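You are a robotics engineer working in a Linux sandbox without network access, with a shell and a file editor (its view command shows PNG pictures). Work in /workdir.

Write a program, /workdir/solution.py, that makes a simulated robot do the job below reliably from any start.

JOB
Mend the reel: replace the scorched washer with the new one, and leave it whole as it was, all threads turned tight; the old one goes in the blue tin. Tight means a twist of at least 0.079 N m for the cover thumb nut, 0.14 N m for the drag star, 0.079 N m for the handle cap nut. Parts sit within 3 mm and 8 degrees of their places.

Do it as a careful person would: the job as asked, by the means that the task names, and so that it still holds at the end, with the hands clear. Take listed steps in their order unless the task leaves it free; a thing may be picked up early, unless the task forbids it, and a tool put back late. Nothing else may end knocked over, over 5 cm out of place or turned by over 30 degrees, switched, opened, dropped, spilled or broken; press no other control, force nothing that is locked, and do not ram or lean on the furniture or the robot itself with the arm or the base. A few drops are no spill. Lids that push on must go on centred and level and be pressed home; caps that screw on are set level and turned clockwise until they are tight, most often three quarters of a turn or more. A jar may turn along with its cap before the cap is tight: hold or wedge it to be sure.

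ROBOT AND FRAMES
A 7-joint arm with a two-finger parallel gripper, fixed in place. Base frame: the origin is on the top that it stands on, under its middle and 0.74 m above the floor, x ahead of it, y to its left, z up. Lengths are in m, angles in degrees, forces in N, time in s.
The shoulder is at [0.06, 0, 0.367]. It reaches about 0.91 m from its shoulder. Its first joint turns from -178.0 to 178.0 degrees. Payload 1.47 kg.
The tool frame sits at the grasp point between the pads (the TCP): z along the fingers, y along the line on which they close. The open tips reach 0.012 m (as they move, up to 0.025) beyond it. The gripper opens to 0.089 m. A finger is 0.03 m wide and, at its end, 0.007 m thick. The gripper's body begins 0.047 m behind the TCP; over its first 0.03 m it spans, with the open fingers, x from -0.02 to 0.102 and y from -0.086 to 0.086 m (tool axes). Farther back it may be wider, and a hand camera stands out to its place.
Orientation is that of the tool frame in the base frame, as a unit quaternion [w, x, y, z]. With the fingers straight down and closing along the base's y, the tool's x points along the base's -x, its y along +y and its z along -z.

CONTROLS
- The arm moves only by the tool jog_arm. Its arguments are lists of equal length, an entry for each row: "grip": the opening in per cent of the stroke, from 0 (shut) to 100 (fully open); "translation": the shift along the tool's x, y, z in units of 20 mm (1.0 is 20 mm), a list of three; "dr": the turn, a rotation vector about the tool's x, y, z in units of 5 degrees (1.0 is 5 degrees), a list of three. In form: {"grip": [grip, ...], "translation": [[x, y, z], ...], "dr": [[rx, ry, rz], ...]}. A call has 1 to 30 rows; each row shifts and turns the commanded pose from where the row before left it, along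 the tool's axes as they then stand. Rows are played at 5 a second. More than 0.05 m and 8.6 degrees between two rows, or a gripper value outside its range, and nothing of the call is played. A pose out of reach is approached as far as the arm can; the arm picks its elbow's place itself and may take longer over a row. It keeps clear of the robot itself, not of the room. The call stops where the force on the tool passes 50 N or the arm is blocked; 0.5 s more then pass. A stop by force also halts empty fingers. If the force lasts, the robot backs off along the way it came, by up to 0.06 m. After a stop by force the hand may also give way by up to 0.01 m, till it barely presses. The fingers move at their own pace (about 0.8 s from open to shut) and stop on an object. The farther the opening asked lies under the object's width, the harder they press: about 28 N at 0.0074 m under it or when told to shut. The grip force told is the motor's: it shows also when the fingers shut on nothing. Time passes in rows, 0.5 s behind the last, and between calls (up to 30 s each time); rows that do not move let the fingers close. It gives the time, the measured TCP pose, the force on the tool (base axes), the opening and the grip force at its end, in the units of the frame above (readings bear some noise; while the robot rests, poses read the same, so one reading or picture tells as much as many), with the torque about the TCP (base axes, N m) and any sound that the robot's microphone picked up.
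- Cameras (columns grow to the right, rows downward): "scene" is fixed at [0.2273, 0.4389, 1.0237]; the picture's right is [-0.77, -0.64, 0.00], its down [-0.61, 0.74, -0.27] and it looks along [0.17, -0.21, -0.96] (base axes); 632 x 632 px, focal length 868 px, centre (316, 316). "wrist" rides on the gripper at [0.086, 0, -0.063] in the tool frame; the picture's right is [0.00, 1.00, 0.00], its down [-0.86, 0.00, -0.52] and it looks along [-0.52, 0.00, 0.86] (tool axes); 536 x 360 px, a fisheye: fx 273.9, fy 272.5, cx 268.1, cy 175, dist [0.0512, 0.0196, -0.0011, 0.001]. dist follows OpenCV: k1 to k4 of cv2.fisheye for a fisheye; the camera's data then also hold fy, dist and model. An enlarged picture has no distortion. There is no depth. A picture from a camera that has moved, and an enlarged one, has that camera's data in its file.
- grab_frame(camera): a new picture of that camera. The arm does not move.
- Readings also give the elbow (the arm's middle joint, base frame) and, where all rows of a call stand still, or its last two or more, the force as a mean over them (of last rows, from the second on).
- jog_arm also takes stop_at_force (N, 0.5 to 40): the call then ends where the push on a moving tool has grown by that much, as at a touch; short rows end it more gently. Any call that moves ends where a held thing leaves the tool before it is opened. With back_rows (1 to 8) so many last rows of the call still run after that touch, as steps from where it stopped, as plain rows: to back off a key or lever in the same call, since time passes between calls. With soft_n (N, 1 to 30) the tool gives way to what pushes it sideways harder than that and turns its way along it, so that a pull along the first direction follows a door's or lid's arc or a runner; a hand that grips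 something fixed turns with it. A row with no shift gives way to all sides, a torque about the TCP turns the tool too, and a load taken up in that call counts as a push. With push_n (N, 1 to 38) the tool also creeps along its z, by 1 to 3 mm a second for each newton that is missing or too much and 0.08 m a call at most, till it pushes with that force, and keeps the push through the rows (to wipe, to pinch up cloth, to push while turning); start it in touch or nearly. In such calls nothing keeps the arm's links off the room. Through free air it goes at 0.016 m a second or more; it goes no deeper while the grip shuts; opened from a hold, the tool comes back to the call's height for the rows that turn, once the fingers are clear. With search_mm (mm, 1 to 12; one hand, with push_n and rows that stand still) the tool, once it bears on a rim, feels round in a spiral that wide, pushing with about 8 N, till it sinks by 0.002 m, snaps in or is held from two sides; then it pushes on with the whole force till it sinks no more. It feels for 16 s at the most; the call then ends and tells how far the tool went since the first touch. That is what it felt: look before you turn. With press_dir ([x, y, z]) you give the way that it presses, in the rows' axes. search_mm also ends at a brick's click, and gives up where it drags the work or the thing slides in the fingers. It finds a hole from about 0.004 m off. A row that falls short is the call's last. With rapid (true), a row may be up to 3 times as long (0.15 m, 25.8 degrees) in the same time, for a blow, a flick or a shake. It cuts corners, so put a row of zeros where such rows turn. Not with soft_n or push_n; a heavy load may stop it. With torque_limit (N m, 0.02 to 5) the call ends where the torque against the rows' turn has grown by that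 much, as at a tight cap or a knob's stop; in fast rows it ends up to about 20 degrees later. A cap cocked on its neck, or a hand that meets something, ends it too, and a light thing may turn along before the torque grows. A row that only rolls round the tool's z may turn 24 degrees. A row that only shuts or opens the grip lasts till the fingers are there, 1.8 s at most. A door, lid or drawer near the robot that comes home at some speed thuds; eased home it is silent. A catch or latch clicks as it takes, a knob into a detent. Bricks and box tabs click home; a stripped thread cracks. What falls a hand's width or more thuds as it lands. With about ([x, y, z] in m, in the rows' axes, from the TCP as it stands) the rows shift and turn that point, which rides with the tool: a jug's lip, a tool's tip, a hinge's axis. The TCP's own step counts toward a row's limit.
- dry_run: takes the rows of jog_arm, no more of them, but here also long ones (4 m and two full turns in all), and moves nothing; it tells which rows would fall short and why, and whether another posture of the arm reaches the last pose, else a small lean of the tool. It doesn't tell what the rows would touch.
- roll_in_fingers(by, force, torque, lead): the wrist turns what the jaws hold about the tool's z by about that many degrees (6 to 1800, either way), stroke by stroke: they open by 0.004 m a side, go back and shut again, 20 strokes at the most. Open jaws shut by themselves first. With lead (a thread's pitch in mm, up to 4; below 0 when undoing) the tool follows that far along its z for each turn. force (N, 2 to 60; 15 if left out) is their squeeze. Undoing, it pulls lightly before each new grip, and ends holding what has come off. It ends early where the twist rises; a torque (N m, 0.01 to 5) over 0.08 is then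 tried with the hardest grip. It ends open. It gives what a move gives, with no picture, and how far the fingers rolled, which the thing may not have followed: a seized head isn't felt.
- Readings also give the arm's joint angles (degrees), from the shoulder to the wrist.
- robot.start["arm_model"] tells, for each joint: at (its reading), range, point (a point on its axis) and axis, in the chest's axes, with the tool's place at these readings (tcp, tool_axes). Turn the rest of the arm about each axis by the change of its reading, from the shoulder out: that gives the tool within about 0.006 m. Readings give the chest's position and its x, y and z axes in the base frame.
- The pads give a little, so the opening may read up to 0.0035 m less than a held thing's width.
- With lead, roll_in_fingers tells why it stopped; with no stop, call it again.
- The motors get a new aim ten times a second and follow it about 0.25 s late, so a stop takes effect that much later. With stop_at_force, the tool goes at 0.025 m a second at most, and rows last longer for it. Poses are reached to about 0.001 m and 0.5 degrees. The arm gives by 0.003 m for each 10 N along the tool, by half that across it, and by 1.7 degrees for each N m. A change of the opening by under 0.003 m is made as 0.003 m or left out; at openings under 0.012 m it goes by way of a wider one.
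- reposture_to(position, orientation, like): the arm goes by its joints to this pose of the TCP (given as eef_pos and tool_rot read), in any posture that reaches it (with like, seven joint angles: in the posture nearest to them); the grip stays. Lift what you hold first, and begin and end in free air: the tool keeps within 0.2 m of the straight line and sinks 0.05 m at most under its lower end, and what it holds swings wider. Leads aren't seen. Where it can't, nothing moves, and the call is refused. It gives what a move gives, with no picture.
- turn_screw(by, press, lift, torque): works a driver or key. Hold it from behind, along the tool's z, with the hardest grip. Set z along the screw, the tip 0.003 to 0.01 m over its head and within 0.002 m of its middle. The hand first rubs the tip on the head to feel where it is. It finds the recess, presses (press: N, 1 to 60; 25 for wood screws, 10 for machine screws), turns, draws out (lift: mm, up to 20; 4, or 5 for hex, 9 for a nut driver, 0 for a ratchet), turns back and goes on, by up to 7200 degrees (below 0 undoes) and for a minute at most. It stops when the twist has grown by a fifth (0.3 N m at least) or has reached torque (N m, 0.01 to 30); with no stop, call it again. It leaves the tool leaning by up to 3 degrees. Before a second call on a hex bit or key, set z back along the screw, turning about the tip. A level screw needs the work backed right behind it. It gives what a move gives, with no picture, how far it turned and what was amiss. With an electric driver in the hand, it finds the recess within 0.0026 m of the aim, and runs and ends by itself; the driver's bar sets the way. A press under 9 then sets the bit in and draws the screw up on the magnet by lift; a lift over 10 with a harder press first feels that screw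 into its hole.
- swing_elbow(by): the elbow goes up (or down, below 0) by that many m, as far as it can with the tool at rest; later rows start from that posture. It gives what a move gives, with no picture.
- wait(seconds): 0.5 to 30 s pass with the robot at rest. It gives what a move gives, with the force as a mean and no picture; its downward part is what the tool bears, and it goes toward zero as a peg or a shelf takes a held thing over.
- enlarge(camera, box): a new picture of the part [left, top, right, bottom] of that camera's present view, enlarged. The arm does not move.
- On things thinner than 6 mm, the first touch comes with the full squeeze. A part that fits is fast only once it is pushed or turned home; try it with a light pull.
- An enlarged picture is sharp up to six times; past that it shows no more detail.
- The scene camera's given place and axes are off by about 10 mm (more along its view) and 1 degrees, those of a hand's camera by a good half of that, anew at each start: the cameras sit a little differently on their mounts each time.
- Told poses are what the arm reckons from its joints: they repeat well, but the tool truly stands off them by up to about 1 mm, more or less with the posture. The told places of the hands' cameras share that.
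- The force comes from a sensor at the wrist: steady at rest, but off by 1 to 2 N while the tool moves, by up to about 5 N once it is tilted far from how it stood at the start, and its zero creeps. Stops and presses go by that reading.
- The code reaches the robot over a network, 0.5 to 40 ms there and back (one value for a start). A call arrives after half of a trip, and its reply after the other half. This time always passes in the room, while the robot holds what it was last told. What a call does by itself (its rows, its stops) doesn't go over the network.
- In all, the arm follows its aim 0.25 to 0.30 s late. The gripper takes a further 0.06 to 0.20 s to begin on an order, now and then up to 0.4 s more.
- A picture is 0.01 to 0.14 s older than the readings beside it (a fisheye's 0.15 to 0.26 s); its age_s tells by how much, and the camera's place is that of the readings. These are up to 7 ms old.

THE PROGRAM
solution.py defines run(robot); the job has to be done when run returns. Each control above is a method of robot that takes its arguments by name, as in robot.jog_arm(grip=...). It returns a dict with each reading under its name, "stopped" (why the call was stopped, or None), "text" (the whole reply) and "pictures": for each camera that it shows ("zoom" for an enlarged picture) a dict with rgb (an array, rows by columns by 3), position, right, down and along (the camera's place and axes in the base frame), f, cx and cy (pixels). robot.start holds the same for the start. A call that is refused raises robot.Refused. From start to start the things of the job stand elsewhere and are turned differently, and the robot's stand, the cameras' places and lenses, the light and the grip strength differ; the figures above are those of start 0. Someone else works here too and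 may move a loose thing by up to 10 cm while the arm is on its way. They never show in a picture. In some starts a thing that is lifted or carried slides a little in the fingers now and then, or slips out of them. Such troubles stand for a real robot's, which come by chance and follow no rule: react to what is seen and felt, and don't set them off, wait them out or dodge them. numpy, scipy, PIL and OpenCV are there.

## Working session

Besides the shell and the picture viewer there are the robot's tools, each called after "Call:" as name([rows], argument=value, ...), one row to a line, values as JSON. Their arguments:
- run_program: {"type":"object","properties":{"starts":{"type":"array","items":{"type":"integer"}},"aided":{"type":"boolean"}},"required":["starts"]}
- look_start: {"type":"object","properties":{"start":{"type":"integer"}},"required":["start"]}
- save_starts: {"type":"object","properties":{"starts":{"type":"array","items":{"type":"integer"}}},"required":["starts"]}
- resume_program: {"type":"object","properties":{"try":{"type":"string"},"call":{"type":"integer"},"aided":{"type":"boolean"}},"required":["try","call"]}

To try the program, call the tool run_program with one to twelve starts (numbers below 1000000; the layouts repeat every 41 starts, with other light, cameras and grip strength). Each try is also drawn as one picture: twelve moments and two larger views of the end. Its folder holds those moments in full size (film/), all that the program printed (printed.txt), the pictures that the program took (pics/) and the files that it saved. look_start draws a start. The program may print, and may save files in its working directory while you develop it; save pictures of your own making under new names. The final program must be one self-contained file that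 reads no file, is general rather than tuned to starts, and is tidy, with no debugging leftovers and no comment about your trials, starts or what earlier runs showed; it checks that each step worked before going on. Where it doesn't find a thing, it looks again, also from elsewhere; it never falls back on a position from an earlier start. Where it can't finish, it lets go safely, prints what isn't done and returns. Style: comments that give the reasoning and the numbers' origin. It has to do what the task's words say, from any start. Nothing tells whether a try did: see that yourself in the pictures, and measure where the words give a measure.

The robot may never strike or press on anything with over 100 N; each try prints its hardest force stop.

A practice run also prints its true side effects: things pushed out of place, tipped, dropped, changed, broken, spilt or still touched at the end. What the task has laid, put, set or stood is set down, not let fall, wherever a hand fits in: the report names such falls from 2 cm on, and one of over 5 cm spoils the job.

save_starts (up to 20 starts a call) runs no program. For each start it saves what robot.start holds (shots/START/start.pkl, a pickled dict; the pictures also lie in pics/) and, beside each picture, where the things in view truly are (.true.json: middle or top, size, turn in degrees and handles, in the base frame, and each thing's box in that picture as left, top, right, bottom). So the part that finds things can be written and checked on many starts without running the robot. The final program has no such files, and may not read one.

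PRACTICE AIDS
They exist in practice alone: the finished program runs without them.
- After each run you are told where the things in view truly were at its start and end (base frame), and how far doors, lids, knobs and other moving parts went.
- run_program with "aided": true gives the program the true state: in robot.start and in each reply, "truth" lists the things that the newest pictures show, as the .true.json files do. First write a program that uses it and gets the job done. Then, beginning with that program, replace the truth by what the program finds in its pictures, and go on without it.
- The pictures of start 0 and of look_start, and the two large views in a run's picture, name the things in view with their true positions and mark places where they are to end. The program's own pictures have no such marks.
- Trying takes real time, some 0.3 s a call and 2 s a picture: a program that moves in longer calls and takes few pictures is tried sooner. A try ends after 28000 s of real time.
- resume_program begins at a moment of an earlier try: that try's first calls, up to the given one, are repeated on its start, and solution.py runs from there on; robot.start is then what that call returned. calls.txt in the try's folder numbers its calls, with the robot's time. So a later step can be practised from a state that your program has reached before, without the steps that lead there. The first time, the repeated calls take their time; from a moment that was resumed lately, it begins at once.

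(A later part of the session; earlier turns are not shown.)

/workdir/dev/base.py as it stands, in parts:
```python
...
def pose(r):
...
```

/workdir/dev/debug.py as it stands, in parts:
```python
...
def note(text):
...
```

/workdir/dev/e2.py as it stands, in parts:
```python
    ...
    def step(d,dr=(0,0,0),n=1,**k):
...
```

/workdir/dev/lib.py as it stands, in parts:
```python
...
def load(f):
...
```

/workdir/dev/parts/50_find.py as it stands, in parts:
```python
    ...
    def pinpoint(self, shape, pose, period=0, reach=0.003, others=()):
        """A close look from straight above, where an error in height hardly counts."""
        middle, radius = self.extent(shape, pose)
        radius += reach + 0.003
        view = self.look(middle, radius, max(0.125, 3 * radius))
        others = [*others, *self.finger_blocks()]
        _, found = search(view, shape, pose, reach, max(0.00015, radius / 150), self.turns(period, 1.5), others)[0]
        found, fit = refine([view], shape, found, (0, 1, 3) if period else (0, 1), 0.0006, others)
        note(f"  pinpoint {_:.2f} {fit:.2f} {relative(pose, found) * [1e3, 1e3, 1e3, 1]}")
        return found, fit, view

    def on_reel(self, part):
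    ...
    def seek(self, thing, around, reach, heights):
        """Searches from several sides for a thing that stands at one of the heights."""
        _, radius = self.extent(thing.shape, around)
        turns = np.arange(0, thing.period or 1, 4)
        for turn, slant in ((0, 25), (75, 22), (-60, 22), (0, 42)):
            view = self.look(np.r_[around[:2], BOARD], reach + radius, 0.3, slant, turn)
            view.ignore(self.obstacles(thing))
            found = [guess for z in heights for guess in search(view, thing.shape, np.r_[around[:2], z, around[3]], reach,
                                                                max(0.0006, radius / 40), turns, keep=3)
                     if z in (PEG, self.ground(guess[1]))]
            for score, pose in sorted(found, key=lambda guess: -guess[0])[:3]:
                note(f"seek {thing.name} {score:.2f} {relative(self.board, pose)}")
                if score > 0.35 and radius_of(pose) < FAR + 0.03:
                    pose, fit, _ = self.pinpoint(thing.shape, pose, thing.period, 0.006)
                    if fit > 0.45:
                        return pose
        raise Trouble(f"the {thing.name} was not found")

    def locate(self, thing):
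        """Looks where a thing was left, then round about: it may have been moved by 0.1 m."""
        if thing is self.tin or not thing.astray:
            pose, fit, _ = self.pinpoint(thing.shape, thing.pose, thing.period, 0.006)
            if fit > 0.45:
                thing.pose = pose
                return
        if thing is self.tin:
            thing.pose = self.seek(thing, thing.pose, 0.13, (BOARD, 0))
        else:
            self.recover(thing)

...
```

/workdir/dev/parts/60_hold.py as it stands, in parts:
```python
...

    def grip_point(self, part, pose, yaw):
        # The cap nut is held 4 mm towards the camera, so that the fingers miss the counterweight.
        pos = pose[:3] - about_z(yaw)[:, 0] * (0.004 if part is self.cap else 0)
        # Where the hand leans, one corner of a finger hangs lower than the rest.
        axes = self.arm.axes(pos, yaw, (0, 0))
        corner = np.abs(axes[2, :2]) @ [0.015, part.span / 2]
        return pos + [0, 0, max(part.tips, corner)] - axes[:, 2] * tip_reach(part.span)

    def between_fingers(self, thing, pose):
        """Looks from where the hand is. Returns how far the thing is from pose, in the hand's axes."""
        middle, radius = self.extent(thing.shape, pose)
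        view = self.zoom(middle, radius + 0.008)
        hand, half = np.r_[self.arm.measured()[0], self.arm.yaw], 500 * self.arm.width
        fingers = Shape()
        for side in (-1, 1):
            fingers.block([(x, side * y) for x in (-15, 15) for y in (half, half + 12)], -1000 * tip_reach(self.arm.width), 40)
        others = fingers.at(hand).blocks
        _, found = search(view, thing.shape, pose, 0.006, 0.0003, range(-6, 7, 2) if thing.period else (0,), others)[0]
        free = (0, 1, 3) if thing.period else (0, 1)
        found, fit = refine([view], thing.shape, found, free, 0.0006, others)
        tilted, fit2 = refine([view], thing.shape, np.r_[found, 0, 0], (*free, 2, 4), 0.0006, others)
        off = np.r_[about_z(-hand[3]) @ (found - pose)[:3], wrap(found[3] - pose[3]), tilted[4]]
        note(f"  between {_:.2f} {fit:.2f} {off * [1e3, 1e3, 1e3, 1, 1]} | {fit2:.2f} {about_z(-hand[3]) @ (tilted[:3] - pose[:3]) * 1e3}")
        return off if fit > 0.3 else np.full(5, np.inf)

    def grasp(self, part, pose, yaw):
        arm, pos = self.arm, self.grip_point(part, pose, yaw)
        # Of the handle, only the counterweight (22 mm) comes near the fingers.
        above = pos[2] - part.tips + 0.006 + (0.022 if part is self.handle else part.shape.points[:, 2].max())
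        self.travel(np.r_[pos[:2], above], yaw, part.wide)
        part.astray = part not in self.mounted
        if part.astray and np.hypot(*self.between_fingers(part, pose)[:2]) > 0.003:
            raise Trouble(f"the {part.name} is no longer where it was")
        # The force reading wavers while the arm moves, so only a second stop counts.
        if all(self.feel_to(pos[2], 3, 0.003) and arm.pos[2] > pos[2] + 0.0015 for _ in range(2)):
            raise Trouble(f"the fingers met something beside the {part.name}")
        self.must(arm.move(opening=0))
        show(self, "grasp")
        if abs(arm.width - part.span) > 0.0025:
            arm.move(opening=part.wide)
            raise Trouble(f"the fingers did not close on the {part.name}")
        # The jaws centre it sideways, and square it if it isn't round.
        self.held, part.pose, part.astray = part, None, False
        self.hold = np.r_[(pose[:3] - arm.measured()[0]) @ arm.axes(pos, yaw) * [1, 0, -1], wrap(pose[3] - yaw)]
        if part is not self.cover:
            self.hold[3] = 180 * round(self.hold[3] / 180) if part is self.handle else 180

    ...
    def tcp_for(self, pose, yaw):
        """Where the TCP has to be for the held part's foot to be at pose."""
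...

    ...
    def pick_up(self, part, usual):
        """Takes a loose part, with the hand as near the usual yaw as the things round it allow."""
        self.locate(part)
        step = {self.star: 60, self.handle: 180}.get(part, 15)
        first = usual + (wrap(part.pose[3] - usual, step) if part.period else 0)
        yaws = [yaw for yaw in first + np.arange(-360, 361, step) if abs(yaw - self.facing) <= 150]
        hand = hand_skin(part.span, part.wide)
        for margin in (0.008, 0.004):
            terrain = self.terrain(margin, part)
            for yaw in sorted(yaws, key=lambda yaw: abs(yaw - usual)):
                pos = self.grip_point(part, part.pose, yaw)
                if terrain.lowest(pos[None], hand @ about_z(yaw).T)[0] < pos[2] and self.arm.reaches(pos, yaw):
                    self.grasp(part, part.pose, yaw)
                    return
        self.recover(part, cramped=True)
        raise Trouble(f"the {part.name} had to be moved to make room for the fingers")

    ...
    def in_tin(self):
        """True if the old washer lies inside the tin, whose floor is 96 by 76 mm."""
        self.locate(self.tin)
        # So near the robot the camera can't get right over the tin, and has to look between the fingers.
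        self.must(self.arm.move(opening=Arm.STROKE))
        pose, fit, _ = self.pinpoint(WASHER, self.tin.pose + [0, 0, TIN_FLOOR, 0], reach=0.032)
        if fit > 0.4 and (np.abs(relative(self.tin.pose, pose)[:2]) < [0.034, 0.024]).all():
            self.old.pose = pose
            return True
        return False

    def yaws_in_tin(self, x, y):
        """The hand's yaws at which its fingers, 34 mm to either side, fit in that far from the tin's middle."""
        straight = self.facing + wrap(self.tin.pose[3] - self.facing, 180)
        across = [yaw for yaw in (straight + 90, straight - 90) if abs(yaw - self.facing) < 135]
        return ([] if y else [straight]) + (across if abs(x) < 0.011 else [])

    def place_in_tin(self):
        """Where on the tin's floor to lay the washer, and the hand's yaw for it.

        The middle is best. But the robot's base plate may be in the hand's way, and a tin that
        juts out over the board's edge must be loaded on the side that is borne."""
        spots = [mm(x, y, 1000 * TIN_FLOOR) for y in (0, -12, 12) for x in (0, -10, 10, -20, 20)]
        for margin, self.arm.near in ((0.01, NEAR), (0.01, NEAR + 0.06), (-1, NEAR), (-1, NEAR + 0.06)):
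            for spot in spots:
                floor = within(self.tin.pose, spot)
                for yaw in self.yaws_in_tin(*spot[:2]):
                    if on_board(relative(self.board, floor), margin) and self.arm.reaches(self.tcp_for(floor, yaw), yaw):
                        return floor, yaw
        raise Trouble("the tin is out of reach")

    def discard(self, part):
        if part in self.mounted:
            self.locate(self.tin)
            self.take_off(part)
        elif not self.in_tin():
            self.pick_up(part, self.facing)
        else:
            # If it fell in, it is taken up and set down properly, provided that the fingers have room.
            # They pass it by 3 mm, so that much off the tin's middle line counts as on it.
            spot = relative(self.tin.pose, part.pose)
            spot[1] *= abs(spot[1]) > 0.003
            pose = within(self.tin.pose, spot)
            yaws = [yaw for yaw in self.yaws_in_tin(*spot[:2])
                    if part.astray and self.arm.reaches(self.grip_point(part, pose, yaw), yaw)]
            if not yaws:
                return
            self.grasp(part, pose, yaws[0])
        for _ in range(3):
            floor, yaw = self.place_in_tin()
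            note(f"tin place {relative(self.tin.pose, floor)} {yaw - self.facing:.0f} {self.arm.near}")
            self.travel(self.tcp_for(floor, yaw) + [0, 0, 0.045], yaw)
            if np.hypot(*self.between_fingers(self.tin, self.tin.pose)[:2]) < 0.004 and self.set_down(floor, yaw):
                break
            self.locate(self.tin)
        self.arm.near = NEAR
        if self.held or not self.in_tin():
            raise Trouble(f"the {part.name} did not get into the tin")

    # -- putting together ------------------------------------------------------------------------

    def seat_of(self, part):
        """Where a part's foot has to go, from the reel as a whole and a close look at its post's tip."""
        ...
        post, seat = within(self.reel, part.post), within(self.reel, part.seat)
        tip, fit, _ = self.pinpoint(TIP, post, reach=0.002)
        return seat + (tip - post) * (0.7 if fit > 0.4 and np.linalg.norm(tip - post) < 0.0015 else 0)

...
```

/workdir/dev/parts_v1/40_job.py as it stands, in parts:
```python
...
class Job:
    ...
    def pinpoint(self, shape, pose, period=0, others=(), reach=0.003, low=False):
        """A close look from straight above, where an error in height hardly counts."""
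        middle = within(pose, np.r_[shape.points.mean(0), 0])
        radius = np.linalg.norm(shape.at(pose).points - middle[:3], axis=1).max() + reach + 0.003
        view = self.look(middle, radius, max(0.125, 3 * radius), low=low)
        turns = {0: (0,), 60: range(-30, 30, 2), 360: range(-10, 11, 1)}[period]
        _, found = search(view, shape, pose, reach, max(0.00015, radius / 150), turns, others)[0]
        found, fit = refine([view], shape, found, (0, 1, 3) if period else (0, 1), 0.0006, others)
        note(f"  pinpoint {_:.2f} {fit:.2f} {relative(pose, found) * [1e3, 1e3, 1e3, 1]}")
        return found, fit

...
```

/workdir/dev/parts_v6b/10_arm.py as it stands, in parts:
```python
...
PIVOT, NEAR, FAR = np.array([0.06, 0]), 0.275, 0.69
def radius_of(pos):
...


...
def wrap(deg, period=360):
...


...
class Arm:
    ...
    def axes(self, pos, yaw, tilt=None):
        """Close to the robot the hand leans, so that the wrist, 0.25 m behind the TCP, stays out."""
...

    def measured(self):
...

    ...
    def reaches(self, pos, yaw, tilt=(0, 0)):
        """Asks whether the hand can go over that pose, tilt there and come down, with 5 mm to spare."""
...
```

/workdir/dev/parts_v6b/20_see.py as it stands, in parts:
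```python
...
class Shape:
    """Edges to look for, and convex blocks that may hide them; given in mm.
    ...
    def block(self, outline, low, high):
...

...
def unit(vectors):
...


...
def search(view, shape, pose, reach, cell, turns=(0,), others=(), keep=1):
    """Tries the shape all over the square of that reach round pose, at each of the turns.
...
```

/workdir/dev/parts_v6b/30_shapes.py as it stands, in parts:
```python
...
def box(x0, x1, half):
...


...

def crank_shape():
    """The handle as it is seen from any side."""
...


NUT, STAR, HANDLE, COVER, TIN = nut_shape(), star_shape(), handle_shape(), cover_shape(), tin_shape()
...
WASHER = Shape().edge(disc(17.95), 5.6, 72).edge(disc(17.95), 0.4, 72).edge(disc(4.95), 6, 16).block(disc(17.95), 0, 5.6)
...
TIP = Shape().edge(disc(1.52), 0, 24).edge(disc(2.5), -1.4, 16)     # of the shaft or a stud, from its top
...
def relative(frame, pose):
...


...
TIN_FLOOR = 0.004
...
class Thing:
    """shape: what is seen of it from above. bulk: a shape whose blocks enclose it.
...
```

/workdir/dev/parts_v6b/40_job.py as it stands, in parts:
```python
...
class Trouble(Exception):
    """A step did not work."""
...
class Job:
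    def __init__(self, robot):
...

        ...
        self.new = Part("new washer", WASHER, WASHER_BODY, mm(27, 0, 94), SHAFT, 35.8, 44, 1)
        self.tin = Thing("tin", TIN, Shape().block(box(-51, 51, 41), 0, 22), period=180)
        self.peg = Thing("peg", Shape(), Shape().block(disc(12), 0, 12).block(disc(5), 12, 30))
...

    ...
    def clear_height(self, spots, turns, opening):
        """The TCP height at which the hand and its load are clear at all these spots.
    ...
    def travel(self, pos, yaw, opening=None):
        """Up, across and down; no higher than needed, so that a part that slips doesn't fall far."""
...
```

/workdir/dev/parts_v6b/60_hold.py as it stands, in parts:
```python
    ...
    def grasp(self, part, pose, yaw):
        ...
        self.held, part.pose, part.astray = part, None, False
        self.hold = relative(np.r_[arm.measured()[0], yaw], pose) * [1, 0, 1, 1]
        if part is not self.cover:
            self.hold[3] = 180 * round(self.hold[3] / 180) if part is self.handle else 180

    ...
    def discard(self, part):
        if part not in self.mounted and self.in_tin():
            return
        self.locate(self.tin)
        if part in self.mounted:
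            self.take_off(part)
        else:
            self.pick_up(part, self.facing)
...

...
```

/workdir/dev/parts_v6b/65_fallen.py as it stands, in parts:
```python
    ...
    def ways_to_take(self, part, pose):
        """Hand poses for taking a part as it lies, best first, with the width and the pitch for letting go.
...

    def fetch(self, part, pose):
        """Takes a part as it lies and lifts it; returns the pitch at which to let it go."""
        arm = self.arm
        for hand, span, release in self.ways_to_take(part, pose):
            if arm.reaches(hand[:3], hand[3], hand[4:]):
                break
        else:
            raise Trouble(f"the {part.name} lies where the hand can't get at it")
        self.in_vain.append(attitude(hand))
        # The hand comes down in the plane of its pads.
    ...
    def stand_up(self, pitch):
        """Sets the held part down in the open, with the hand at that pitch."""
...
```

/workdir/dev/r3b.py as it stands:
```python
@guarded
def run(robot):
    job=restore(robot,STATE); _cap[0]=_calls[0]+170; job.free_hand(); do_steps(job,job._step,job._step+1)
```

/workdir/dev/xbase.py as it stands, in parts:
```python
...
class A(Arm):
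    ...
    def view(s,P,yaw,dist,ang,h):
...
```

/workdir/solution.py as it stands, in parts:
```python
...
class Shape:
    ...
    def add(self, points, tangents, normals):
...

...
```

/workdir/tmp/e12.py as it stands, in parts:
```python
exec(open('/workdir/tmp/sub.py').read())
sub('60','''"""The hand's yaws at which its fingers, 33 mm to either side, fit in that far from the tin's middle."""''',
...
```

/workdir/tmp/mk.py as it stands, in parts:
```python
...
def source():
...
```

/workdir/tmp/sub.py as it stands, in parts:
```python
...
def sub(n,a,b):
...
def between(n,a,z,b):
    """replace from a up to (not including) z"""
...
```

```bash
cd /workdir; python3 - <<'EOF'
import json,glob,numpy as np
R={'new washer':[], 'blue tin':[], 'reel side cover':[]}
for s in range(41):
    T={}
    for f in ('scene','wrist'):
        try: d=json.load(open(f'shots/{s}/pics/000_{f}.true.json'))
        except Exception: continue
        for t in d['things']: T.setdefault(t['name'],t)
    for k in R:
        if k in T: R[k].append(round(float(np.hypot(T[k]['centre'][0]-0.06,T[k]['centre'][1])),3))
for k in R: print(k,sorted(R[k]))
EOF
grep -h "^seek new washer\|^seek tin" runs/0[24]*_start*/log.txt | awk '$4>0.6 || $3>0.6' | sed 's/.*seek //; s/ 0\.[0-9][0-9] \[/ /; s/\]//' | awk '{if($1=="new") printf "new %.2f %.2f %.3f\n",$3,$4,$5; else printf "tin %.2f %.2f\n",$2,$3}' | sort | uniq -c
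```

```text
new washer [0.283, 0.294, 0.302, 0.33, 0.332, 0.332, 0.332, 0.347, 0.349, 0.349, 0.349, 0.349, 0.349, 0.349, 0.349, 0.352, 0.352, 0.352, 0.352, 0.352, 0.352, 0.352, 0.352, 0.352, 0.352, 0.352, 0.352, 0.352, 0.352, 0.352, 0.352, 0.352, 0.352, 0.352, 0.352, 0.352, 0.357, 0.357, 0.357, 0.393, 0.393]
blue tin [0.175, 0.204, 0.204, 0.204, 0.22, 0.22, 0.22, 0.22, 0.22, 0.224, 0.224, 0.224, 0.224, 0.224, 0.224, 0.224, 0.224, 0.224, 0.224, 0.224, 0.224, 0.224, 0.224, 0.224, 0.224, 0.224, 0.224, 0.233, 0.233, 0.265, 0.284]
reel side cover [0.451, 0.456, 0.497, 0.506, 0.506, 0.506, 0.515, 0.519, 0.519, 0.519, 0.523, 0.523, 0.523, 0.523, 0.523, 0.524, 0.524, 0.531, 0.544, 0.544, 0.544, 0.544, 0.544, 0.544, 0.544, 0.544, 0.544, 0.544, 0.544, 0.544, 0.544, 0.544, 0.544, 0.544, 0.544, 0.544, 0.544, 0.544, 0.544, 0.564, 0.564]
      2 new 0.17 -0.11 0.030
     60 new 0.17 -0.12 0.030
      1 tin 0.17 -0.14
      2 tin 0.21 -0.21
      2 tin 0.22 -0.19
      1 tin 0.23 -0.23
      1 tin 0.24 -0.18
      1 tin 0.24 -0.19
      2 tin 0.24 -0.20
      3 tin 0.24 -0.22
      9 tin 0.24 -0.23
      1 tin 0.25 -0.13
      1 tin 0.26 -0.09
      1 tin 0.27 -0.01
      1 tin 0.27 -0.02
     31 tin 0.30 -0.11
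     37 tin 0.30 -0.12
      1 tin 0.30 -0.16
      2 tin 0.30 0.05
      1 tin 0.32 -0.14
      1 tin 0.32 -0.15
      1 tin 0.32 -0.18
      1 tin 0.32 -0.23
      1 tin 0.32 0.02
      1 tin 0.32 0.03
      2 tin 0.32 0.04
      2 tin 0.33 -0.14
      1 tin 0.33 -0.18
      1 tin 0.33 -0.20
      1 tin 0.33 0.04
      1 tin 0.34 -0.20
      1 tin 0.39 -0.12
      1 tin 0.40 -0.11
      1 tin 0.40 -0.12
      1 tin 0.41 -0.07
      1 tin 0.44 -0.07
      3 tin 0.47 -0.11
```

```bash
cd /workdir; cat > tmp/e13.py <<'EOF'
exec(open('/workdir/tmp/sub.py').read())
old=open('/workdir/dev/parts_v6b/60_hold.py').read()
def piece(a,z): i=old.index(a); return old[i:old.index(z,i+1)]
between('60','    def grip_point(','    def between_fingers(',piece('    def grip_point(','    def between_fingers('))
sub('60','''        self.hold = np.r_[(pose[:3] - arm.measured()[0]) @ arm.axes(pos, yaw) * [1, 0, -1], wrap(pose[3] - yaw)]
''','''        self.hold = relative(np.r_[arm.measured()[0], yaw], pose) * [1, 0, 1, 1]
''')
between('60','    def yaws_in_tin(','    # -- putting together',piece('    def place_in_tin(','    # -- putting together'))
sub('60','''        if part not in self.mounted and self.in_tin():
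            return
''','''        if part not in self.mounted and self.in_tin():
            # If it fell in, it is taken out and set down properly, provided that the fingers have room.
            if not part.astray or not self.way_to_take(part, part.pose):
                return
            self.stand_up(self.fetch(part, part.pose))
''')
sub('60','''        yaws = [yaw for yaw in first + np.arange(-360, 361, step) if abs(yaw - self.facing) <= 150]
''','''        # Any nearer to the robot the hand would lean, and take the part askew.
        yaws = [yaw for yaw in first + np.arange(-360, 361, step)
                if abs(yaw - self.facing) <= 150 and radius_of(part.pose) > NEAR - 0.01]
''')
sub('65','''    def fetch(self, part, pose):
        """Takes a part as it lies and lifts it; returns the pitch at which to let it go."""
        arm = self.arm
        for hand, span, release in self.ways_to_take(part, pose):
            if arm.reaches(hand[:3], hand[3], hand[4:]):
                break
        else:
            raise Trouble(f"the {part.name} lies where the hand can't get at it")
''','''    def way_to_take(self, part, pose):
        """The best of those ways that the arm can reach, or None."""
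        for hand, span, release in self.ways_to_take(part, pose):
            if self.arm.reaches(hand[:3], hand[3], hand[4:]):
                return hand, span, release
        return None

    def fetch(self, part, pose):
        """Takes a part as it lies and lifts it; returns the pitch at which to let it go."""
        arm, way = self.arm, self.way_to_take(part, pose)
        if way is None:
            raise Trouble(f"the {part.name} lies where the hand can't get at it")
        hand, span, release = way
''')
sub('40','''Thing("tin", TIN, Shape().block(box(-51, 51, 41), 0, 22), period=180)''','''Thing("tin", TIN, tin_bulk(), period=180)''')
sub('30','''def crank_shape():''','''def tin_bulk():
    tin = Shape().block(box(-51, 51, 41), 0, 4)
    for side in (-1, 1):
        tin.block(box(48 * side, 51 * side, 41), 0, 22).block(box(-51, 51, 1.5) + np.array([0, 39.5 * side]), 0, 22)
    return tin


def crank_shape():''')
EOF
python3 tmp/e13.py; python3 tmp/mk.py dev/r3b.py runs/043_start20/state_c327.pkl
```

```text
(no output)
```

Call:
resume_program(try="043_start20", call=327)

```text
start 20: the program ran to its end; ended at 871 s after 104 calls; force stops 0; side effects: rl disc worn was dropped, not set down; picture: runs/048_start20/film.png
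truly, at the start (base frame, m): new washer middle [0.269, -0.283, 0.033], turned 135.0 degrees; reel side cover middle [0.308, -0.484, 0.103], turned 135.0 degrees; drag sleeve middle [0.289, -0.465, 0.112], turned 135.0 degrees; reel handle middle [0.277, -0.453, 0.159], turned 135.0 degrees; cover thumb nut middle [0.349, -0.474, 0.112], turned 135.0 degrees; cover thumb nut middle [0.298, -0.525, 0.112], turned 135.0 degrees; drag star middle [0.289, -0.465, 0.129], turned 135.0 degrees; handle cap nut middle [0.289, -0.465, 0.151], turned 135.0 degrees; tin top [0.177, -0.191, 0.022], turned 135.0 degrees; blue tin middle [0.177, -0.191, 0.029], turned 135.0 degrees
truly, at the end (base frame, m): main gear middle [0.287, -0.466, 0.089], turned 138.0 degrees; new washer middle [0.269, -0.283, 0.033], turned 135.0 degrees; reel side cover middle [0.197, -0.377, 0.037], turned 138.0 degrees; drag sleeve middle [0.134, -0.423, 0.03], turned 138.0 degrees; reel handle middle [0.366, -0.334, 0.039], turned 135.0 degrees; cover thumb nut middle [0.456, -0.466, 0.025], turned 150.0 degrees; cover thumb nut middle [0.329, -0.373, 0.025], turned 150.0 degrees; drag star middle [0.426, -0.412, 0.023], turned -45.0 degrees; handle cap nut middle [0.333, -0.334, 0.025], turned 135.0 degrees; scorched washer middle [0.177, -0.194, 0.025], turned 134.0 degrees; tin top [0.176, -0.191, 0.022], turned 135.0 degrees; blue tin middle [0.176, -0.191, 0.029], turned 135.0 degrees; trolling reel frame middle [0.305, -0.486, 0.086], turned 138.0 degrees; reel project board middle [0.336, -0.456, 0.018], turned 135.0 degrees
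the fingers met something beside the scorched washer
the fingers met something beside the scorched washer
```

```bash
cd /workdir; cut -c1-200 runs/048_start20/log.txt | head -40
```

```text
== 9 put the scorched washer in the tin
  pinpoint 0.92 0.44 [-0.997 -0.076  0.     0.014]
seek tin 0.82 [ 0.3   -0.113  0.018  0.09 ]
  pinpoint 0.92 0.44 [-0.845  0.053  0.     0.017]
seek tin 0.46 [0.313 0.053 0.018 0.09 ]
  pinpoint 0.21 0.22 [ 4.714 -2.106  0.    -0.126]
seek tin 0.45 [ 0.323 -0.023  0.018 88.09 ]
  pinpoint 0.40 0.44 [-1.162 -1.051  0.     1.897]
seek tin 0.85 [ 0.3   -0.113  0.018  0.09 ]
  pinpoint 0.92 0.51 [ 0.061 -0.433  0.    -0.063]
  pinpoint 0.94 0.77 [1.974 1.534 0.    0.   ]
  way 19 [-77.301   0.      0.   ] span 0.0358 release 0
  way 19 [-77.301   0.      0.   ] span 0.0358 release 0
  !! TROUBLE the fingers met something beside the scorched washer c=354 t=726 p=(296.0,-121.2) tip=27.7 e=(0.1,0.4,-0.0) yaw=-77.5 w=44.1 F=(0.2,-0.5,0.3) Tz=-0.01 
[saved c354 at call 354]
  pinpoint 0.91 0.48 [-0.043  1.003  0.     0.024]
  pinpoint 0.92 0.80 [1.62  0.811 0.    0.   ]
  way 19 [72.722  0.     0.   ] span 0.0358 release 0
  way 19 [72.722  0.     0.   ] span 0.0358 release 0
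  !! TROUBLE the fingers met something beside the scorched washer c=368 t=751 p=(293.6,-131.9) tip=27.2 e=(-0.4,1.1,0.0) yaw=72.9 w=43.7 F=(-0.0,-0.6,0.5) Tz=0.0 
[saved c368 at call 368]
  pinpoint 0.91 0.50 [-0.041 -0.507  0.    -0.022]
  pinpoint 0.92 0.84 [1.948 1.422 0.    0.   ]
  way 24 [-92.3 -30.    0. ] span 0.0358 release -30
  way 24 [-92.3  30.    0. ] span 0.0358 release 30
  way 24 [-92.3 -30.    0. ] span 0.0358 release -30
  way 24 [-92.3  30.    0. ] span 0.0358 release 30
  fetch c=384 t=778 p=(296.5,-123.9) tip=27.1 e=(-0.1,0.8,0.3) yaw=-92.2 w=36.0 F=(-0.2,-0.6,-0.2) Tz=-0.04 
  stand 0.025 -90 30 None [267.972   8.487  47.411]
  stood 0.7 c=393 t=793 p=(267.7,-3.0) foot=22.0 e=(-0.2,0.8,-0.0) yaw=-89.8 w=36.0 F=(-0.0,-0.1,0.1) Tz=-0.06 
  pinpoint 0.93 0.48 [0.062 0.429 0.    0.076]
    lie 0.86 0.88 2.22 tilt 1 gap -0.5
      colour 0.34
    lie 0.68 0.56 1.74 tilt 13 gap -5.9
    lie 0.66 0.63 1.79 tilt 21 gap -6.6
    lie 0.61 0.51 1.64 tilt 21 gap -7.7
    lie 0.52 0.45 1.54 tilt 38 gap -11.2
    lie 0.51 0.58 1.67 tilt 24 gap -8.2
    lie 0.49 0.43 1.50 tilt 35 gap -13.6
    lie 0.43 0.40 1.44 tilt 64 gap -13.2
```

```bash
cd /workdir; cut -c1-170 runs/048_start20/log.txt | sed -n '41,80p' | grep -v "   lie"; python3 - <<'EOF'
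import glob,re,numpy as np
H=np.zeros((11,11),int)
for f in glob.glob('/workdir/runs/04[13]_start*/log.txt')+glob.glob('/workdir/runs/029_start*/log.txt'):
    for l in open(f):
        m=re.match(r'  pinpoint (\S+) (\S+)',l)
        if m: H[int(max(0,float(m.group(1)))*10),int(float(m.group(2))*10)]+=1
print('rows score, cols fit'); print(H)
EOF
```

```text
  sure 1.73
FOUND scorched washer c=408 [268.013   7.638  20.844] tilt 1 base [ 0.113 -0.301  0.021]
[saved f408 at call 408]
  between 0.83 0.59 [ 1.021 -0.483  0.     0.    -0.187] | 0.84 [ 0.324 -0.424 -1.02 ]
  grasp c=413 t=840 p=(268.3,-4.4) tip=19.5 e=(0.5,0.2,0.5) yaw=0.2 w=36.0 F=(0.1,-0.1,0.2) Tz=-0.03 
tin place [0.    0.    0.004 0.   ] -2 0.275
  between 0.56 0.62 [-0.099  0.166  0.    -0.087  0.117] | 0.62 [-0.057  0.14  -0.11 ]
  set True 2.3 c=419 t=850 p=(290.3,-124.4) foot=24.3 e=(0.1,0.1,-0.0) yaw=-2.1 w=36.0 F=(0.3,-0.0,-0.2) Tz=-0.03 
  set True 2.0 c=420 t=851 p=(290.5,-124.4) foot=24.0 e=(0.2,0.1,-0.0) yaw=-2.1 w=36.0 F=(0.2,0.2,-0.8) Tz=-0.03 
  set True 1.9 c=421 t=852 p=(290.6,-124.2) foot=23.9 e=(0.3,0.1,-0.0) yaw=-2.1 w=36.0 F=(0.4,0.1,-0.8) Tz=-0.03 
  pinpoint 0.92 0.48 [-0.087 -0.135  0.    -0.063]
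  pinpoint 0.92 0.76 [-2.169  0.945  0.     0.   ]
[saved s10 at call 430]
DONE
rows score, cols fit
[[  1   4   0   1   3   0   0   0   0   0   0]
 [  0  20  18   4   1   0   0   0   0   0   0]
 [  0   3  23  19   6   1   0   0   0   0   0]
 [  0   2   7   1   1   0   0   1   0   0   0]
 [  0   0   0   1   1   0   2   7   1   0   0]
 [  0   0   0   0   1   1   2   8   6   1   0]
 [  0   0   0   0   0   2  13  19  55  17   0]
 [  0   0   0   0   2  10  32  92 199 162   0]
 [  0   0   2   0   2  42  72  68 139  92   0]
 [  0   0   0   0   2  16  42  42 168 252   0]
 [  0   0   0   0   0   0   0   0   0   0   0]]
```

```bash
cd /workdir; python3 - <<'EOF'
import glob,re,numpy as np
for f in sorted(glob.glob('/workdir/runs/04[13]_start*/log.txt')+glob.glob('/workdir/runs/029_start*/log.txt')):
    L=open(f).read().split('\n'); step=''
    for i,l in enumerate(L):
        if l.startswith('=='): step=l
        m=re.match(r'  pinpoint (\S+) (\S+)',l)
        if m and 0.75<float(m.group(1))+float(m.group(2))<1.22: print(f.split('/')[-2],step[:34],'|',L[i-1][:24],'|',l[:50],'|',L[i+1][:30])
EOF
```

```text
029_start64 == 10 put on the new washer | reel 0.71 0.79 [ 0.401 - |   pinpoint 0.46 0.75 [-0.366  0.202  0.     0.   ] |   pinpoint 0.97 0.89 [ 0.23  -
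029_start64 == 11 put on the cover | reel 0.75 0.78 [ 0.031 - |   pinpoint 0.46 0.75 [-0.431  0.22   0.     0.   ] |   pinpoint 0.94 0.89 [-0.214 -
029_start64 == 14 put on the sleeve | reel 0.81 0.76 [-0.071   |   pinpoint 0.49 0.69 [ 0.446 -0.074  0.     0.   ] |   pinpoint 0.92 0.97 [-0.089  
029_start64 == 15 put on the drag star | reel 0.81 0.77 [-0.047 - |   pinpoint 0.39 0.75 [0.071 0.111 0.    0.   ] |   pinpoint 0.88 0.68 [ 0.058 -
029_start69 == 7 take off the cover thumb nut | reel 0.85 0.86 [ 0.08  - |   pinpoint 0.73 0.43 [ 1.296 -0.291  0.     0.   ] |   on reel 0.67 0.71 [ 0.13  -0
041_start74 == 8 take off the cover | reel 0.77 0.73 [-0.176 - |   pinpoint 0.83 0.27 [ 0.406 -0.248  0.     0.623] |   on reel 0.81 0.75 [ 0.086  0
041_start75 == 18 make sure that the scorched  |   pinpoint 0.72 0.82 [-0 |   pinpoint 0.21 0.55 [-0.678  0.356  0.     0.   ] |   comb scorched washer 3,-1 0.
041_start76 == 9 put the scorched washer in th | seek tin 0.53 [ 0.215 -0 |   pinpoint 0.44 0.38 [-2.365  4.887  0.    -1.086] | seek tin 0.49 [ 0.324 -0.136  
041_start76 == 9 put the scorched washer in th | seek tin 0.49 [ 0.324 -0 |   pinpoint 0.34 0.44 [ 2.75   4.345  0.    -2.05 ] | seek tin 0.41 [ 0.318 -0.229  
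041_start76 == 9 put the scorched washer in th | seek tin 0.41 [ 0.318 -0 |   pinpoint 0.43 0.43 [-0.366 -6.861  0.     0.359] | seek tin 0.54 [ 0.229 -0.228  
041_start76 == 9 put the scorched washer in th | seek tin 0.54 [ 0.229 -0 |   pinpoint 0.57 0.47 [-5.414 -2.206  0.     0.051] |   pinpoint 0.24 0.25 [-35.569 
041_start78 == 9 put the scorched washer in th |   pinpoint 0.80 0.78 [-0 |   pinpoint 0.52 0.58 [0.135 2.553 0.    0.   ] | [saved s10 at call 334]
041_start79 == 11 put on the cover | reel 0.78 0.72 [-0.52  - |   pinpoint 0.82 0.26 [ 0.497 -0.045  0.     0.235] |   on reel 0.82 0.78 [ 0.098 -0
043_start14 == 12 put on the cover thumb nut | reel 0.77 0.74 [-0.551 - |   pinpoint 0.48 0.70 [0.643 0.379 0.    0.   ] |   pinpoint 0.70 0.92 [ 0.274 -
043_start16 == 14 put on the sleeve | reel 0.84 0.73 [ 0.068 - |   pinpoint 0.43 0.74 [0.067 0.672 0.    0.   ] |   pinpoint 0.93 0.97 [-0.191 -
043_start16 == 15 put on the drag star | reel 0.83 0.72 [0.144 0. |   pinpoint 0.42 0.76 [-0.241  0.36   0.     0.   ] |   pinpoint 0.86 0.65 [-0.026 -
043_start16 == 16 put on the handle | reel 0.86 0.73 [ 0.099   |   pinpoint 0.43 0.72 [-0.081  0.533  0.     0.   ] |   pinpoint 0.96 0.98 [ 0.277 -
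043_start18 == 13 put on the cover thumb nut | reel 0.79 0.69 [-0.241 - |   pinpoint 0.53 0.65 [-0.188  0.219  0.     0.   ] |   on reel 0.62 0.75 [-0.98  -0
043_start20 == 17 put on the handle cap nut | reel 0.75 0.55 [0.406 0. |   pinpoint 0.47 0.63 [0.949 0.633 0.    0.   ] |   on reel 0.68 0.70 [-0.115  0
```

```bash
cd /workdir; grep -A28 "^== 9" runs/041_start75/log.txt | cut -c1-140 | tail -8;  grep -A14 "^== 18" runs/041_start75/log.txt | cut -c1-150; tail -12 runs/041_start75/log.txt | cut -c1-150; ls runs/041_start75/pics | tail -5; for s in 70 71 72 73 74 75 78 79 80 81; do grep -A2 "^== 18" runs/041_start$s/log.txt | tail -1 | cut -c1-60; done
```

```text
  grasp c=348 t=699 p=(157.1,-131.9) tip=31.3 e=(0.2,-0.1,0.3) yaw=0.1 w=35.6 F=(0.4,-1.3,0.5) Tz=-0.02 
  between 0.77 0.88 [-0.091 -0.942  0.     0.    -0.303] | 0.86 [-0.554 -0.936 -0.471]
  over c=351 t=704 p=(27.4,-0.6) foot=156.1 e=(0.3,0.2,0.1) yaw=0.1 w=35.6 F=(0.4,-0.1,0.0) Tz=-0.02 
  down c=354 t=719 p=(26.8,-0.9) foot=94.1 e=(-0.2,-0.1,0.0) yaw=0.1 w=35.6 F=(0.3,-0.2,0.4) Tz=-0.03 
reel 0.78 0.73 [-0.103 -0.118  0.    -0.193]
  pinpoint 0.94 0.93 [ 0.627 -0.747  0.     0.   ]
  on reel 0.81 0.64 [ 0.681 -0.49  -0.314  0.   ]
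[saved s11 at call 362]
== 18 make sure that the scorched washer is in the tin
  pinpoint 0.73 0.80 [-0.554  0.814  0.     0.065]
  pinpoint 0.25 0.40 [ 13.27  -21.327   0.      0.   ]
  pinpoint 0.72 0.82 [-0.042 -0.352  0.     0.002]
  pinpoint 0.21 0.55 [-0.678  0.356  0.     0.   ]
  comb scorched washer 3,-1 0.37 [ 242.055 -111.771   18.   ]
    lie 0.51 0.13 0.95 tilt 91 gap -34.8 clash False
    lie 0.47 0.48 1.54 tilt 89 gap -5.7 clash False
    lie 0.34 0.44 1.35 tilt 60 gap -4.3 clash True
    lie 0.24 0.41 1.36 tilt 89 gap 12.2 clash False
    lie 0.20 0.41 1.19 tilt 59 gap -12.0 clash True
    lie 0.17 0.34 1.24 tilt 43 gap 25.0 clash False
    lie 0.17 0.32 1.14 tilt 19 gap 6.1 clash True
    lie 0.17 0.39 1.30 tilt 64 gap 10.2 clash False
    lie 0.16 0.41 1.31 tilt 20 gap -4.0 clash False
    lie 0.14 0.35 1.23 tilt 19 gap 12.4 clash False
    lie 0.11 0.42 1.16 tilt 4 gap 3.7 clash True
FOUND scorched washer c=710 [ 249.93  -110.933   52.301] tilt 89 base [0.261 0.035 0.052]
[saved f710 at call 710]
  way 14 [-3.116  9.295 -0.   ] span 0.0358 release -60
  fetch c=717 t=1478 p=(233.4,-124.7) tip=46.2 e=(0.4,-0.3,-0.1) yaw=-3.2 w=0.0 F=(0.6,-0.2,0.1) Tz=-0.01 
  !! TROUBLE the fingers did not close on the scorched washer c=718 t=1479 p=(233.3,-124.7) tip=46.7 e=(0.3,-0.3,-0.1) yaw=-3.2 w=43.6 F=(0.5,-0.3,0.1
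[saved c718 at call 718]
  pinpoint 0.70 0.72 [ 0.103  0.336  0.    -0.074]
  pinpoint 0.61 0.61 [-0.575 -0.464  0.     0.   ]
[saved s19 at call 725]
DONE
773_zoom.png
786_zoom.json
786_zoom.png
788_zoom.json
788_zoom.png
  pinpoint 0.82 0.78 [-1.564  0.615  0.     0.   ]
  pinpoint 0.75 0.75 [-1.463  1.034  0.     0.   ]
  pinpoint 0.67 0.70 [-0.275  0.095  0.     0.   ]
  pinpoint 0.76 0.74 [-1.12  -1.507  0.     0.   ]
  pinpoint 0.76 0.70 [-1.524  0.705  0.     0.   ]
  pinpoint 0.25 0.40 [ 13.27  -21.327   0.      0.   ]
  pinpoint 0.70 0.74 [0.473 2.26  0.    0.   ]
  pinpoint 0.74 0.78 [-2.339  0.664  0.     0.   ]
  pinpoint 0.92 0.86 [-0.894  0.49   0.     0.   ]
  pinpoint 0.77 0.68 [-1.972  0.512  0.     0.   ]
```

```bash
cd /workdir; cp dev/parts_v6b/65_fallen.py dev/parts_v6b/30_shapes.py dev/parts_v6b/40_job.py dev/parts/; cat > tmp/e14.py <<'EOF'
exec(open('/workdir/tmp/sub.py').read())
sub('60','''            # If it fell in, it is taken out and set down properly, provided that the fingers have room.
            if not part.astray or not self.way_to_take(part, part.pose):
                return
            self.stand_up(self.fetch(part, part.pose))
''','''            return
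''')
sub('60','''            self.travel(self.tcp_for(floor, yaw) + [0, 0, 0.045], yaw)
''','''            # The hand comes down short of the tin, so that nothing can fall in from high up.
            over = self.tcp_for(floor, yaw) + [0, 0, 0.045]
            short = over + 0.09 * unit((self.reel[:3] - over) * [1, 1, 0])
            self.travel(np.r_[short[:2], self.clear_height([short], [yaw], 0)], yaw)
            self.travel(over, yaw)
''')
sub('50','''        """A close look from straight above, where an error in height hardly counts."""''',
'''        """A close look from straight above, where an error in height hardly counts.

        Returns the pose, whether the shape is there at all, and the view."""''')
sub('50','''        _, found = search(view, shape, pose, reach, max(0.00015''','''        score, found = search(view, shape, pose, reach, max(0.00015''')
sub('50','''        note(f"  pinpoint {_:.2f} {fit:.2f}''','''        note(f"  pinpoint {score:.2f} {fit:.2f}''')
sub('50','''        return found, fit, view
''','''        # Chance edges, such as wood grain and shadows, reach about a half by each measure.
        return found, score + fit > 1.07, view
''')
sub('50','''                    pose, fit, _ = self.pinpoint(thing.shape, pose, thing.period, 0.006)
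                    if fit > 0.45:''','''                    pose, there, _ = self.pinpoint(thing.shape, pose, thing.period, 0.006)
                    if there:''')
sub('50','''            pose, fit, _ = self.pinpoint(thing.shape, thing.pose, thing.period, 0.006)
            if fit > 0.45:''','''            pose, there, _ = self.pinpoint(thing.shape, thing.pose, thing.period, 0.006)
            if there:''')
sub('60','''        pose, fit, _ = self.pinpoint(WASHER, self.tin.pose + [0, 0, TIN_FLOOR, 0], reach=0.032)
        if fit > 0.4 and (''','''        pose, there, _ = self.pinpoint(WASHER, self.tin.pose + [0, 0, TIN_FLOOR, 0], reach=0.032)
        if there and (''')
sub('60','''        tip, fit, _ = self.pinpoint(TIP, post, reach=0.002)
        return seat + (tip - post) * (0.7 if fit > 0.4 and''','''        tip, there, _ = self.pinpoint(TIP, post, reach=0.002)
        return seat + (tip - post) * (0.7 if there and''')
EOF
python3 tmp/e14.py; diff dev/parts_v6b/60_hold.py dev/parts/60_hold.py; grep -n "pinpoint(" dev/parts/*.py | cut -c1-150;  python3 - <<'EOF'
import glob,re,numpy as np
v=[]
for f in sorted(glob.glob('/workdir/runs/04[13]_start*/log.txt')+glob.glob('/workdir/runs/029_start*/log.txt')):
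    L=open(f).read().split('\n')
    for i,l in enumerate(L):
        if l.startswith('[saved s10') or l.startswith('[saved s19'):
            m=re.match(r'  pinpoint (\S+) (\S+)',L[i-1])
            if m: v.append(round(float(m.group(1))+float(m.group(2)),2))
print(sorted(v))
EOF
```

```text
65c65,67
<         yaws = [yaw for yaw in first + np.arange(-360, 361, step) if abs(yaw - self.facing) <= 150]
---
>         # Any nearer to the robot the hand would lean, and take the part askew.
>         yaws = [yaw for yaw in first + np.arange(-360, 361, step)
>                 if abs(yaw - self.facing) <= 150 and radius_of(part.pose) > NEAR - 0.01]
211c213,215
<         self.feel_down(seat, seat[2] + THREAD + 0.0015)
---
>         # A nut may bear on the chamfer of its post, a mm too high; turned there, it would jam.
>         entered = seat[2] + (0.0075 if part is self.star else 0.0058)
>         self.feel_down(seat, entered)
224c228
<             self.feel_down(seat, seat[2] + THREAD + 0.0015)
---
>             self.feel_down(seat, entered)
285,286c289,290
<         pose, fit, _ = self.pinpoint(WASHER, self.tin.pose + [0, 0, TIN_FLOOR, 0], reach=0.032)
<         if fit > 0.4 and (np.abs(relative(self.tin.pose, pose)[:2]) < [0.034, 0.024]).all():
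---
>         pose, there, _ = self.pinpoint(WASHER, self.tin.pose + [0, 0, TIN_FLOOR, 0], reach=0.032)
>         if there and (np.abs(relative(self.tin.pose, pose)[:2]) < [0.034, 0.024]).all():
319c323,327
<             self.travel(self.tcp_for(floor, yaw) + [0, 0, 0.045], yaw)
---
>             # The hand comes down short of the tin, so that nothing can fall in from high up.
>             over = self.tcp_for(floor, yaw) + [0, 0, 0.045]
>             short = over + 0.09 * unit((self.reel[:3] - over) * [1, 1, 0])
>             self.travel(np.r_[short[:2], self.clear_height([short], [yaw], 0)], yaw)
>             self.travel(over, yaw)
334,335c342,343
<         tip, fit, _ = self.pinpoint(TIP, post, reach=0.002)
<         return seat + (tip - post) * (0.7 if fit > 0.4 and np.linalg.norm(tip - post) < 0.0015 else 0)
---
>         tip, there, _ = self.pinpoint(TIP, post, reach=0.002)
>         return seat + (tip - post) * (0.7 if there and np.linalg.norm(tip - post) < 0.0015 else 0)
354c362,363
<         Where it catches, it is first aimed anew by a look at it, then nudged about."""
---
>         Where it catches, it is first aimed anew by a look at it, then nudged about there, and
>         then about the spot where it sank deepest."""
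360,361c369,370
<         left = None
<         for attempt in range(30):
---
>         left, stops = None, []
>         for attempt in range(28):
367a377
>             stops.append((self.foot(), *arm.pos[:2]))
375c385
<                 break
---
>                 aim, left = np.array(min(stops)[1:]), list(nudges)
dev/parts/50_find.py:40:    def pinpoint(self, shape, pose, period=0, reach=0.003, others=()):
dev/parts/50_find.py:65:        pose, _, above = self.pinpoint(part.shape, pose, part.period, others=others)
dev/parts/50_find.py:90:                    pose, there, _ = self.pinpoint(thing.shape, pose, thing.period, 0.006)
dev/parts/50_find.py:98:            pose, there, _ = self.pinpoint(thing.shape, thing.pose, thing.period, 0.006)
dev/parts/60_hold.py:289:        pose, there, _ = self.pinpoint(WASHER, self.tin.pose + [0, 0, TIN_FLOOR, 0], reach=0.032)
dev/parts/60_hold.py:342:        tip, there, _ = self.pinpoint(TIP, post, reach=0.002)
[1.1, 1.22, 1.31, 1.33, 1.37, 1.38, 1.42, 1.44, 1.45, 1.46, 1.48, 1.49, 1.5, 1.5, 1.52, 1.52, 1.52, 1.52, 1.58, 1.58, 1.59, 1.59, 1.6, 1.6, 1.6, 1.6, 1.63, 1.64, 1.66, 1.67, 1.68, 1.69, 1.69, 1.7, 1.71, 1.72, 1.74, 1.76, 1.77, 1.77, 1.78, 1.78, 1.78, 1.78, 1.79, 1.79, 1.79, 1.79, 1.79, 1.8, 1.8, 1.8, 1.8, 1.81, 1.81, 1.81, 1.84, 1.86]
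```

```bash
cd /workdir; cat > tmp/final.py <<'EOF'
import re,sys,ast,py_compile
sys.path.insert(0,'/workdir/tmp'); import mk
src=''.join(l for l in mk.source().splitlines(True) if not re.match(r'\s*(note|show|dropped|troubled|found)\(',l))
out=sys.argv[1] if len(sys.argv)>1 else '/workdir/solution.py'
open(out,'w').write(src); py_compile.compile(out,doraise=True)
tree=ast.parse(src)
loads={n.id for n in ast.walk(tree) if isinstance(n,ast.Name) and isinstance(n.ctx,ast.Load)}
attrs={n.attr for n in ast.walk(tree) if isinstance(n,ast.Attribute) and isinstance(n.ctx,ast.Load)}
import builtins
defined=set(dir(builtins))
for n in ast.walk(tree):
    if isinstance(n,ast.Name) and isinstance(n.ctx,ast.Store): defined.add(n.id)
    if isinstance(n,(ast.FunctionDef,ast.ClassDef)):
        defined.add(n.name)
        if n.name not in loads|attrs and not n.name.startswith('__') and n.name!='run': print('unused def',n.name)
    if isinstance(n,ast.arg): defined.add(n.arg)
    if isinstance(n,ast.ExceptHandler): defined.add(n.name)
    if isinstance(n,ast.alias):
        defined.add(n.asname or n.name)
        if (n.asname or n.name) not in loads: print('unused import',n.name)
    if isinstance(n,ast.Attribute) and isinstance(n.ctx,ast.Store) and n.attr not in attrs: print('unused attr',n.attr,n.lineno)
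    if isinstance(n,ast.FunctionDef):
        L={m.id for m in ast.walk(n) if isinstance(m,ast.Name) and isinstance(m.ctx,ast.Load)}
        for m in ast.walk(n):
            if isinstance(m,ast.Name) and isinstance(m.ctx,ast.Store) and m.id not in L and m.id!='_': print('unused local',n.name,m.id,m.lineno)
            if isinstance(m,ast.arg) and m.arg not in L and m.arg!='self': print('unused arg',n.name,m.arg)
for n in tree.body:
    if isinstance(n,ast.Assign):
        for m in ast.walk(n):
            if isinstance(m,ast.Name) and isinstance(m.ctx,ast.Store) and m.id not in loads: print('unused global',m.id)
print('undefined',loads-defined); L=src.split('\n'); print(len(L),'lines; over 120:',[(i+1,len(l)) for i,l in enumerate(L) if len(l)>120])
EOF
python3 tmp/final.py tmp/final_out.py
```

```text
unused def twist
unused local between_fingers fit2 1119
unused local set_down touched 1220
undefined set()
1858 lines; over 120: [(406, 123), (537, 121), (538, 128), (585, 121), (591, 126), (595, 127), (614, 123), (630, 123), (682, 126), (719, 123), (781, 123), (927, 122), (1071, 122), (1114, 127), (1188, 121), (1470, 123), (1536, 128), (1544, 129), (1590, 128), (1609, 133), (1613, 126), (1641, 129), (1718, 135), (1744, 131), (1786, 123)]
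```

```bash
cd /workdir; awk 'length>120{print FILENAME":"FNR": "$0}' dev/parts/*.py | grep -v "note(" | sed 's/dev.parts.//'
```

```text
20_see.py:215:         return (view.eye + (points - view.eye) * (middle[2] - view.eye[2]) / (points[:, 2:] - view.eye[2]) - middle)[:, :2]
30_shapes.py:60: WASHER = Shape().edge(disc(17.95), 5.6, 72).edge(disc(17.95), 0.4, 72).edge(disc(4.95), 6, 16).block(disc(17.95), 0, 5.6)
30_shapes.py:61: OPEN_FRAME = Shape().edge(disc(49.15), 84.2, 96).edge(disc(53.6), 84, 96).edge(disc(20, 27), 93.5).block(disc(21, 27), 84, 93.5)
30_shapes.py:108: NUT_BODY = Body(Shape().turned([(7.2, 0), (8.1, 0.8), (8.2, 3.6), (8.35, 10.3), (6.05, 12.8)], 1).edge(disc(3.6), 0, 32),
30_shapes.py:114: STAR_BODY = Body(star_shape((3.3, 9.3)).turned([(9.3, 0), (9.9, 0.8)], 1.5).block(disc(9.6), 0.8, 9.7).edge(disc(4.7), 0, 24),
30_shapes.py:118: COVER_BODY = Body(Shape().turned([(53.85, 0), (53.85, 20), (52, 21.8)], 3).turned([(11.3, 22), (11.4, 35.3), (10.1, 37.1)], 2),
30_shapes.py:137:     reel = Shape().edge(disc(53.85), 104, 64).edge(disc(8), 158, 12).edge(disc(8, 27), 158, 12).edge(disc(11, 85), 178, 16)
30_shapes.py:153: BARE_REEL = (Shape().block(disc(55), 18, 86).block(box(-28, 28, 5) + np.array([0, 55]), 18, 70).block(disc(21, 27), 86, 94)
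30_shapes.py:205:         lines = [np.linspace(low, high, int((high - low) / spacing) + 2) for low, high in zip(corners.min(0), corners.max(0))]
30_shapes.py:242:         at, off = ((1000 * points[:, :2]).round().astype(np.int32) @ np.int32([1, self.SIZE]) for points in (spots, cloud))
40_job.py:58:         if part and ("left the tool" in (stopped or "") or self.arm.width < (0.003 if part.astray else part.span - 0.005)):
40_job.py:205:                 inner, middle, outer = (np.exp(view.sample(Shape().edge(disc(r), 104).at(pose).points[None])).mean(2) - 25
50_find.py:84:             found = [guess for z in heights for guess in search(view, thing.shape, np.r_[around[:2], z, around[3]], reach,
60_hold.py:15:             fingers.block([(x, side * y) for x in (-15, 15) for y in (half, half + 12)], -1000 * tip_reach(self.arm.width), 40)
60_hold.py:91:             hand = (hand_skin(part.span, opening) + [0, 0, tip_reach(part.span)]) @ attitude([0, 0, 0, turn[0], later]).T
60_hold.py:382:                 aim, yaw = self.aim_at(seat, seat[3] - self.hold[3] if part.period == 360 else arm.yaw, self.held_offset())
65_fallen.py:27:         if gap < -0.02 or gap > 0.005 and all(depth_in(corners, put.points).max() < -0.003 for corners in self.obstacles(part)):
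65_fallen.py:35:         red, _, blue = np.exp(np.median([view.sample((put.points + cores[0])[None] / 2) for view in views], axis=(0, 1, 2))) - 25
65_fallen.py:83:         squares = sorted(product(range(-4, 5), range(-3, 3)), key=lambda square: np.linalg.norm(0.09 * np.array(square) - last))
65_fallen.py:102:                 scores, places = search_lies(view, body.shape, lies, middle + [0, 0, z + 0.01], 0.055, max(0.0007, body.radius / 40))
65_fallen.py:106:                 if score > 0.28 and len(tried) < 2 and all(np.linalg.norm(spot[:2] - other) > body.radius for other in tried):
65_fallen.py:136:             return (np.outer(np.cos(np.radians(angle)), points[:, 2]) - np.outer(np.sin(np.radians(angle)), points[:, 0])).min(1)
65_fallen.py:214:         self.travel(np.r_[start[:2], max(start[2] + 0.04, self.clear_height([start], [hand[3]], span + 0.008))], hand[3], span + 0.008)
65_fallen.py:241:         later = None if abs(wrap(np.degrees(np.arccos(z)), 360 / part.body.ends)) <= part.body.rights + 1 else 44 if x > 0 else -56
65_fallen.py:286:                 part.pose, part.astray = self.seek(part, upright, 0.01, (BOARD,)) if part is self.cover else upright, False
```

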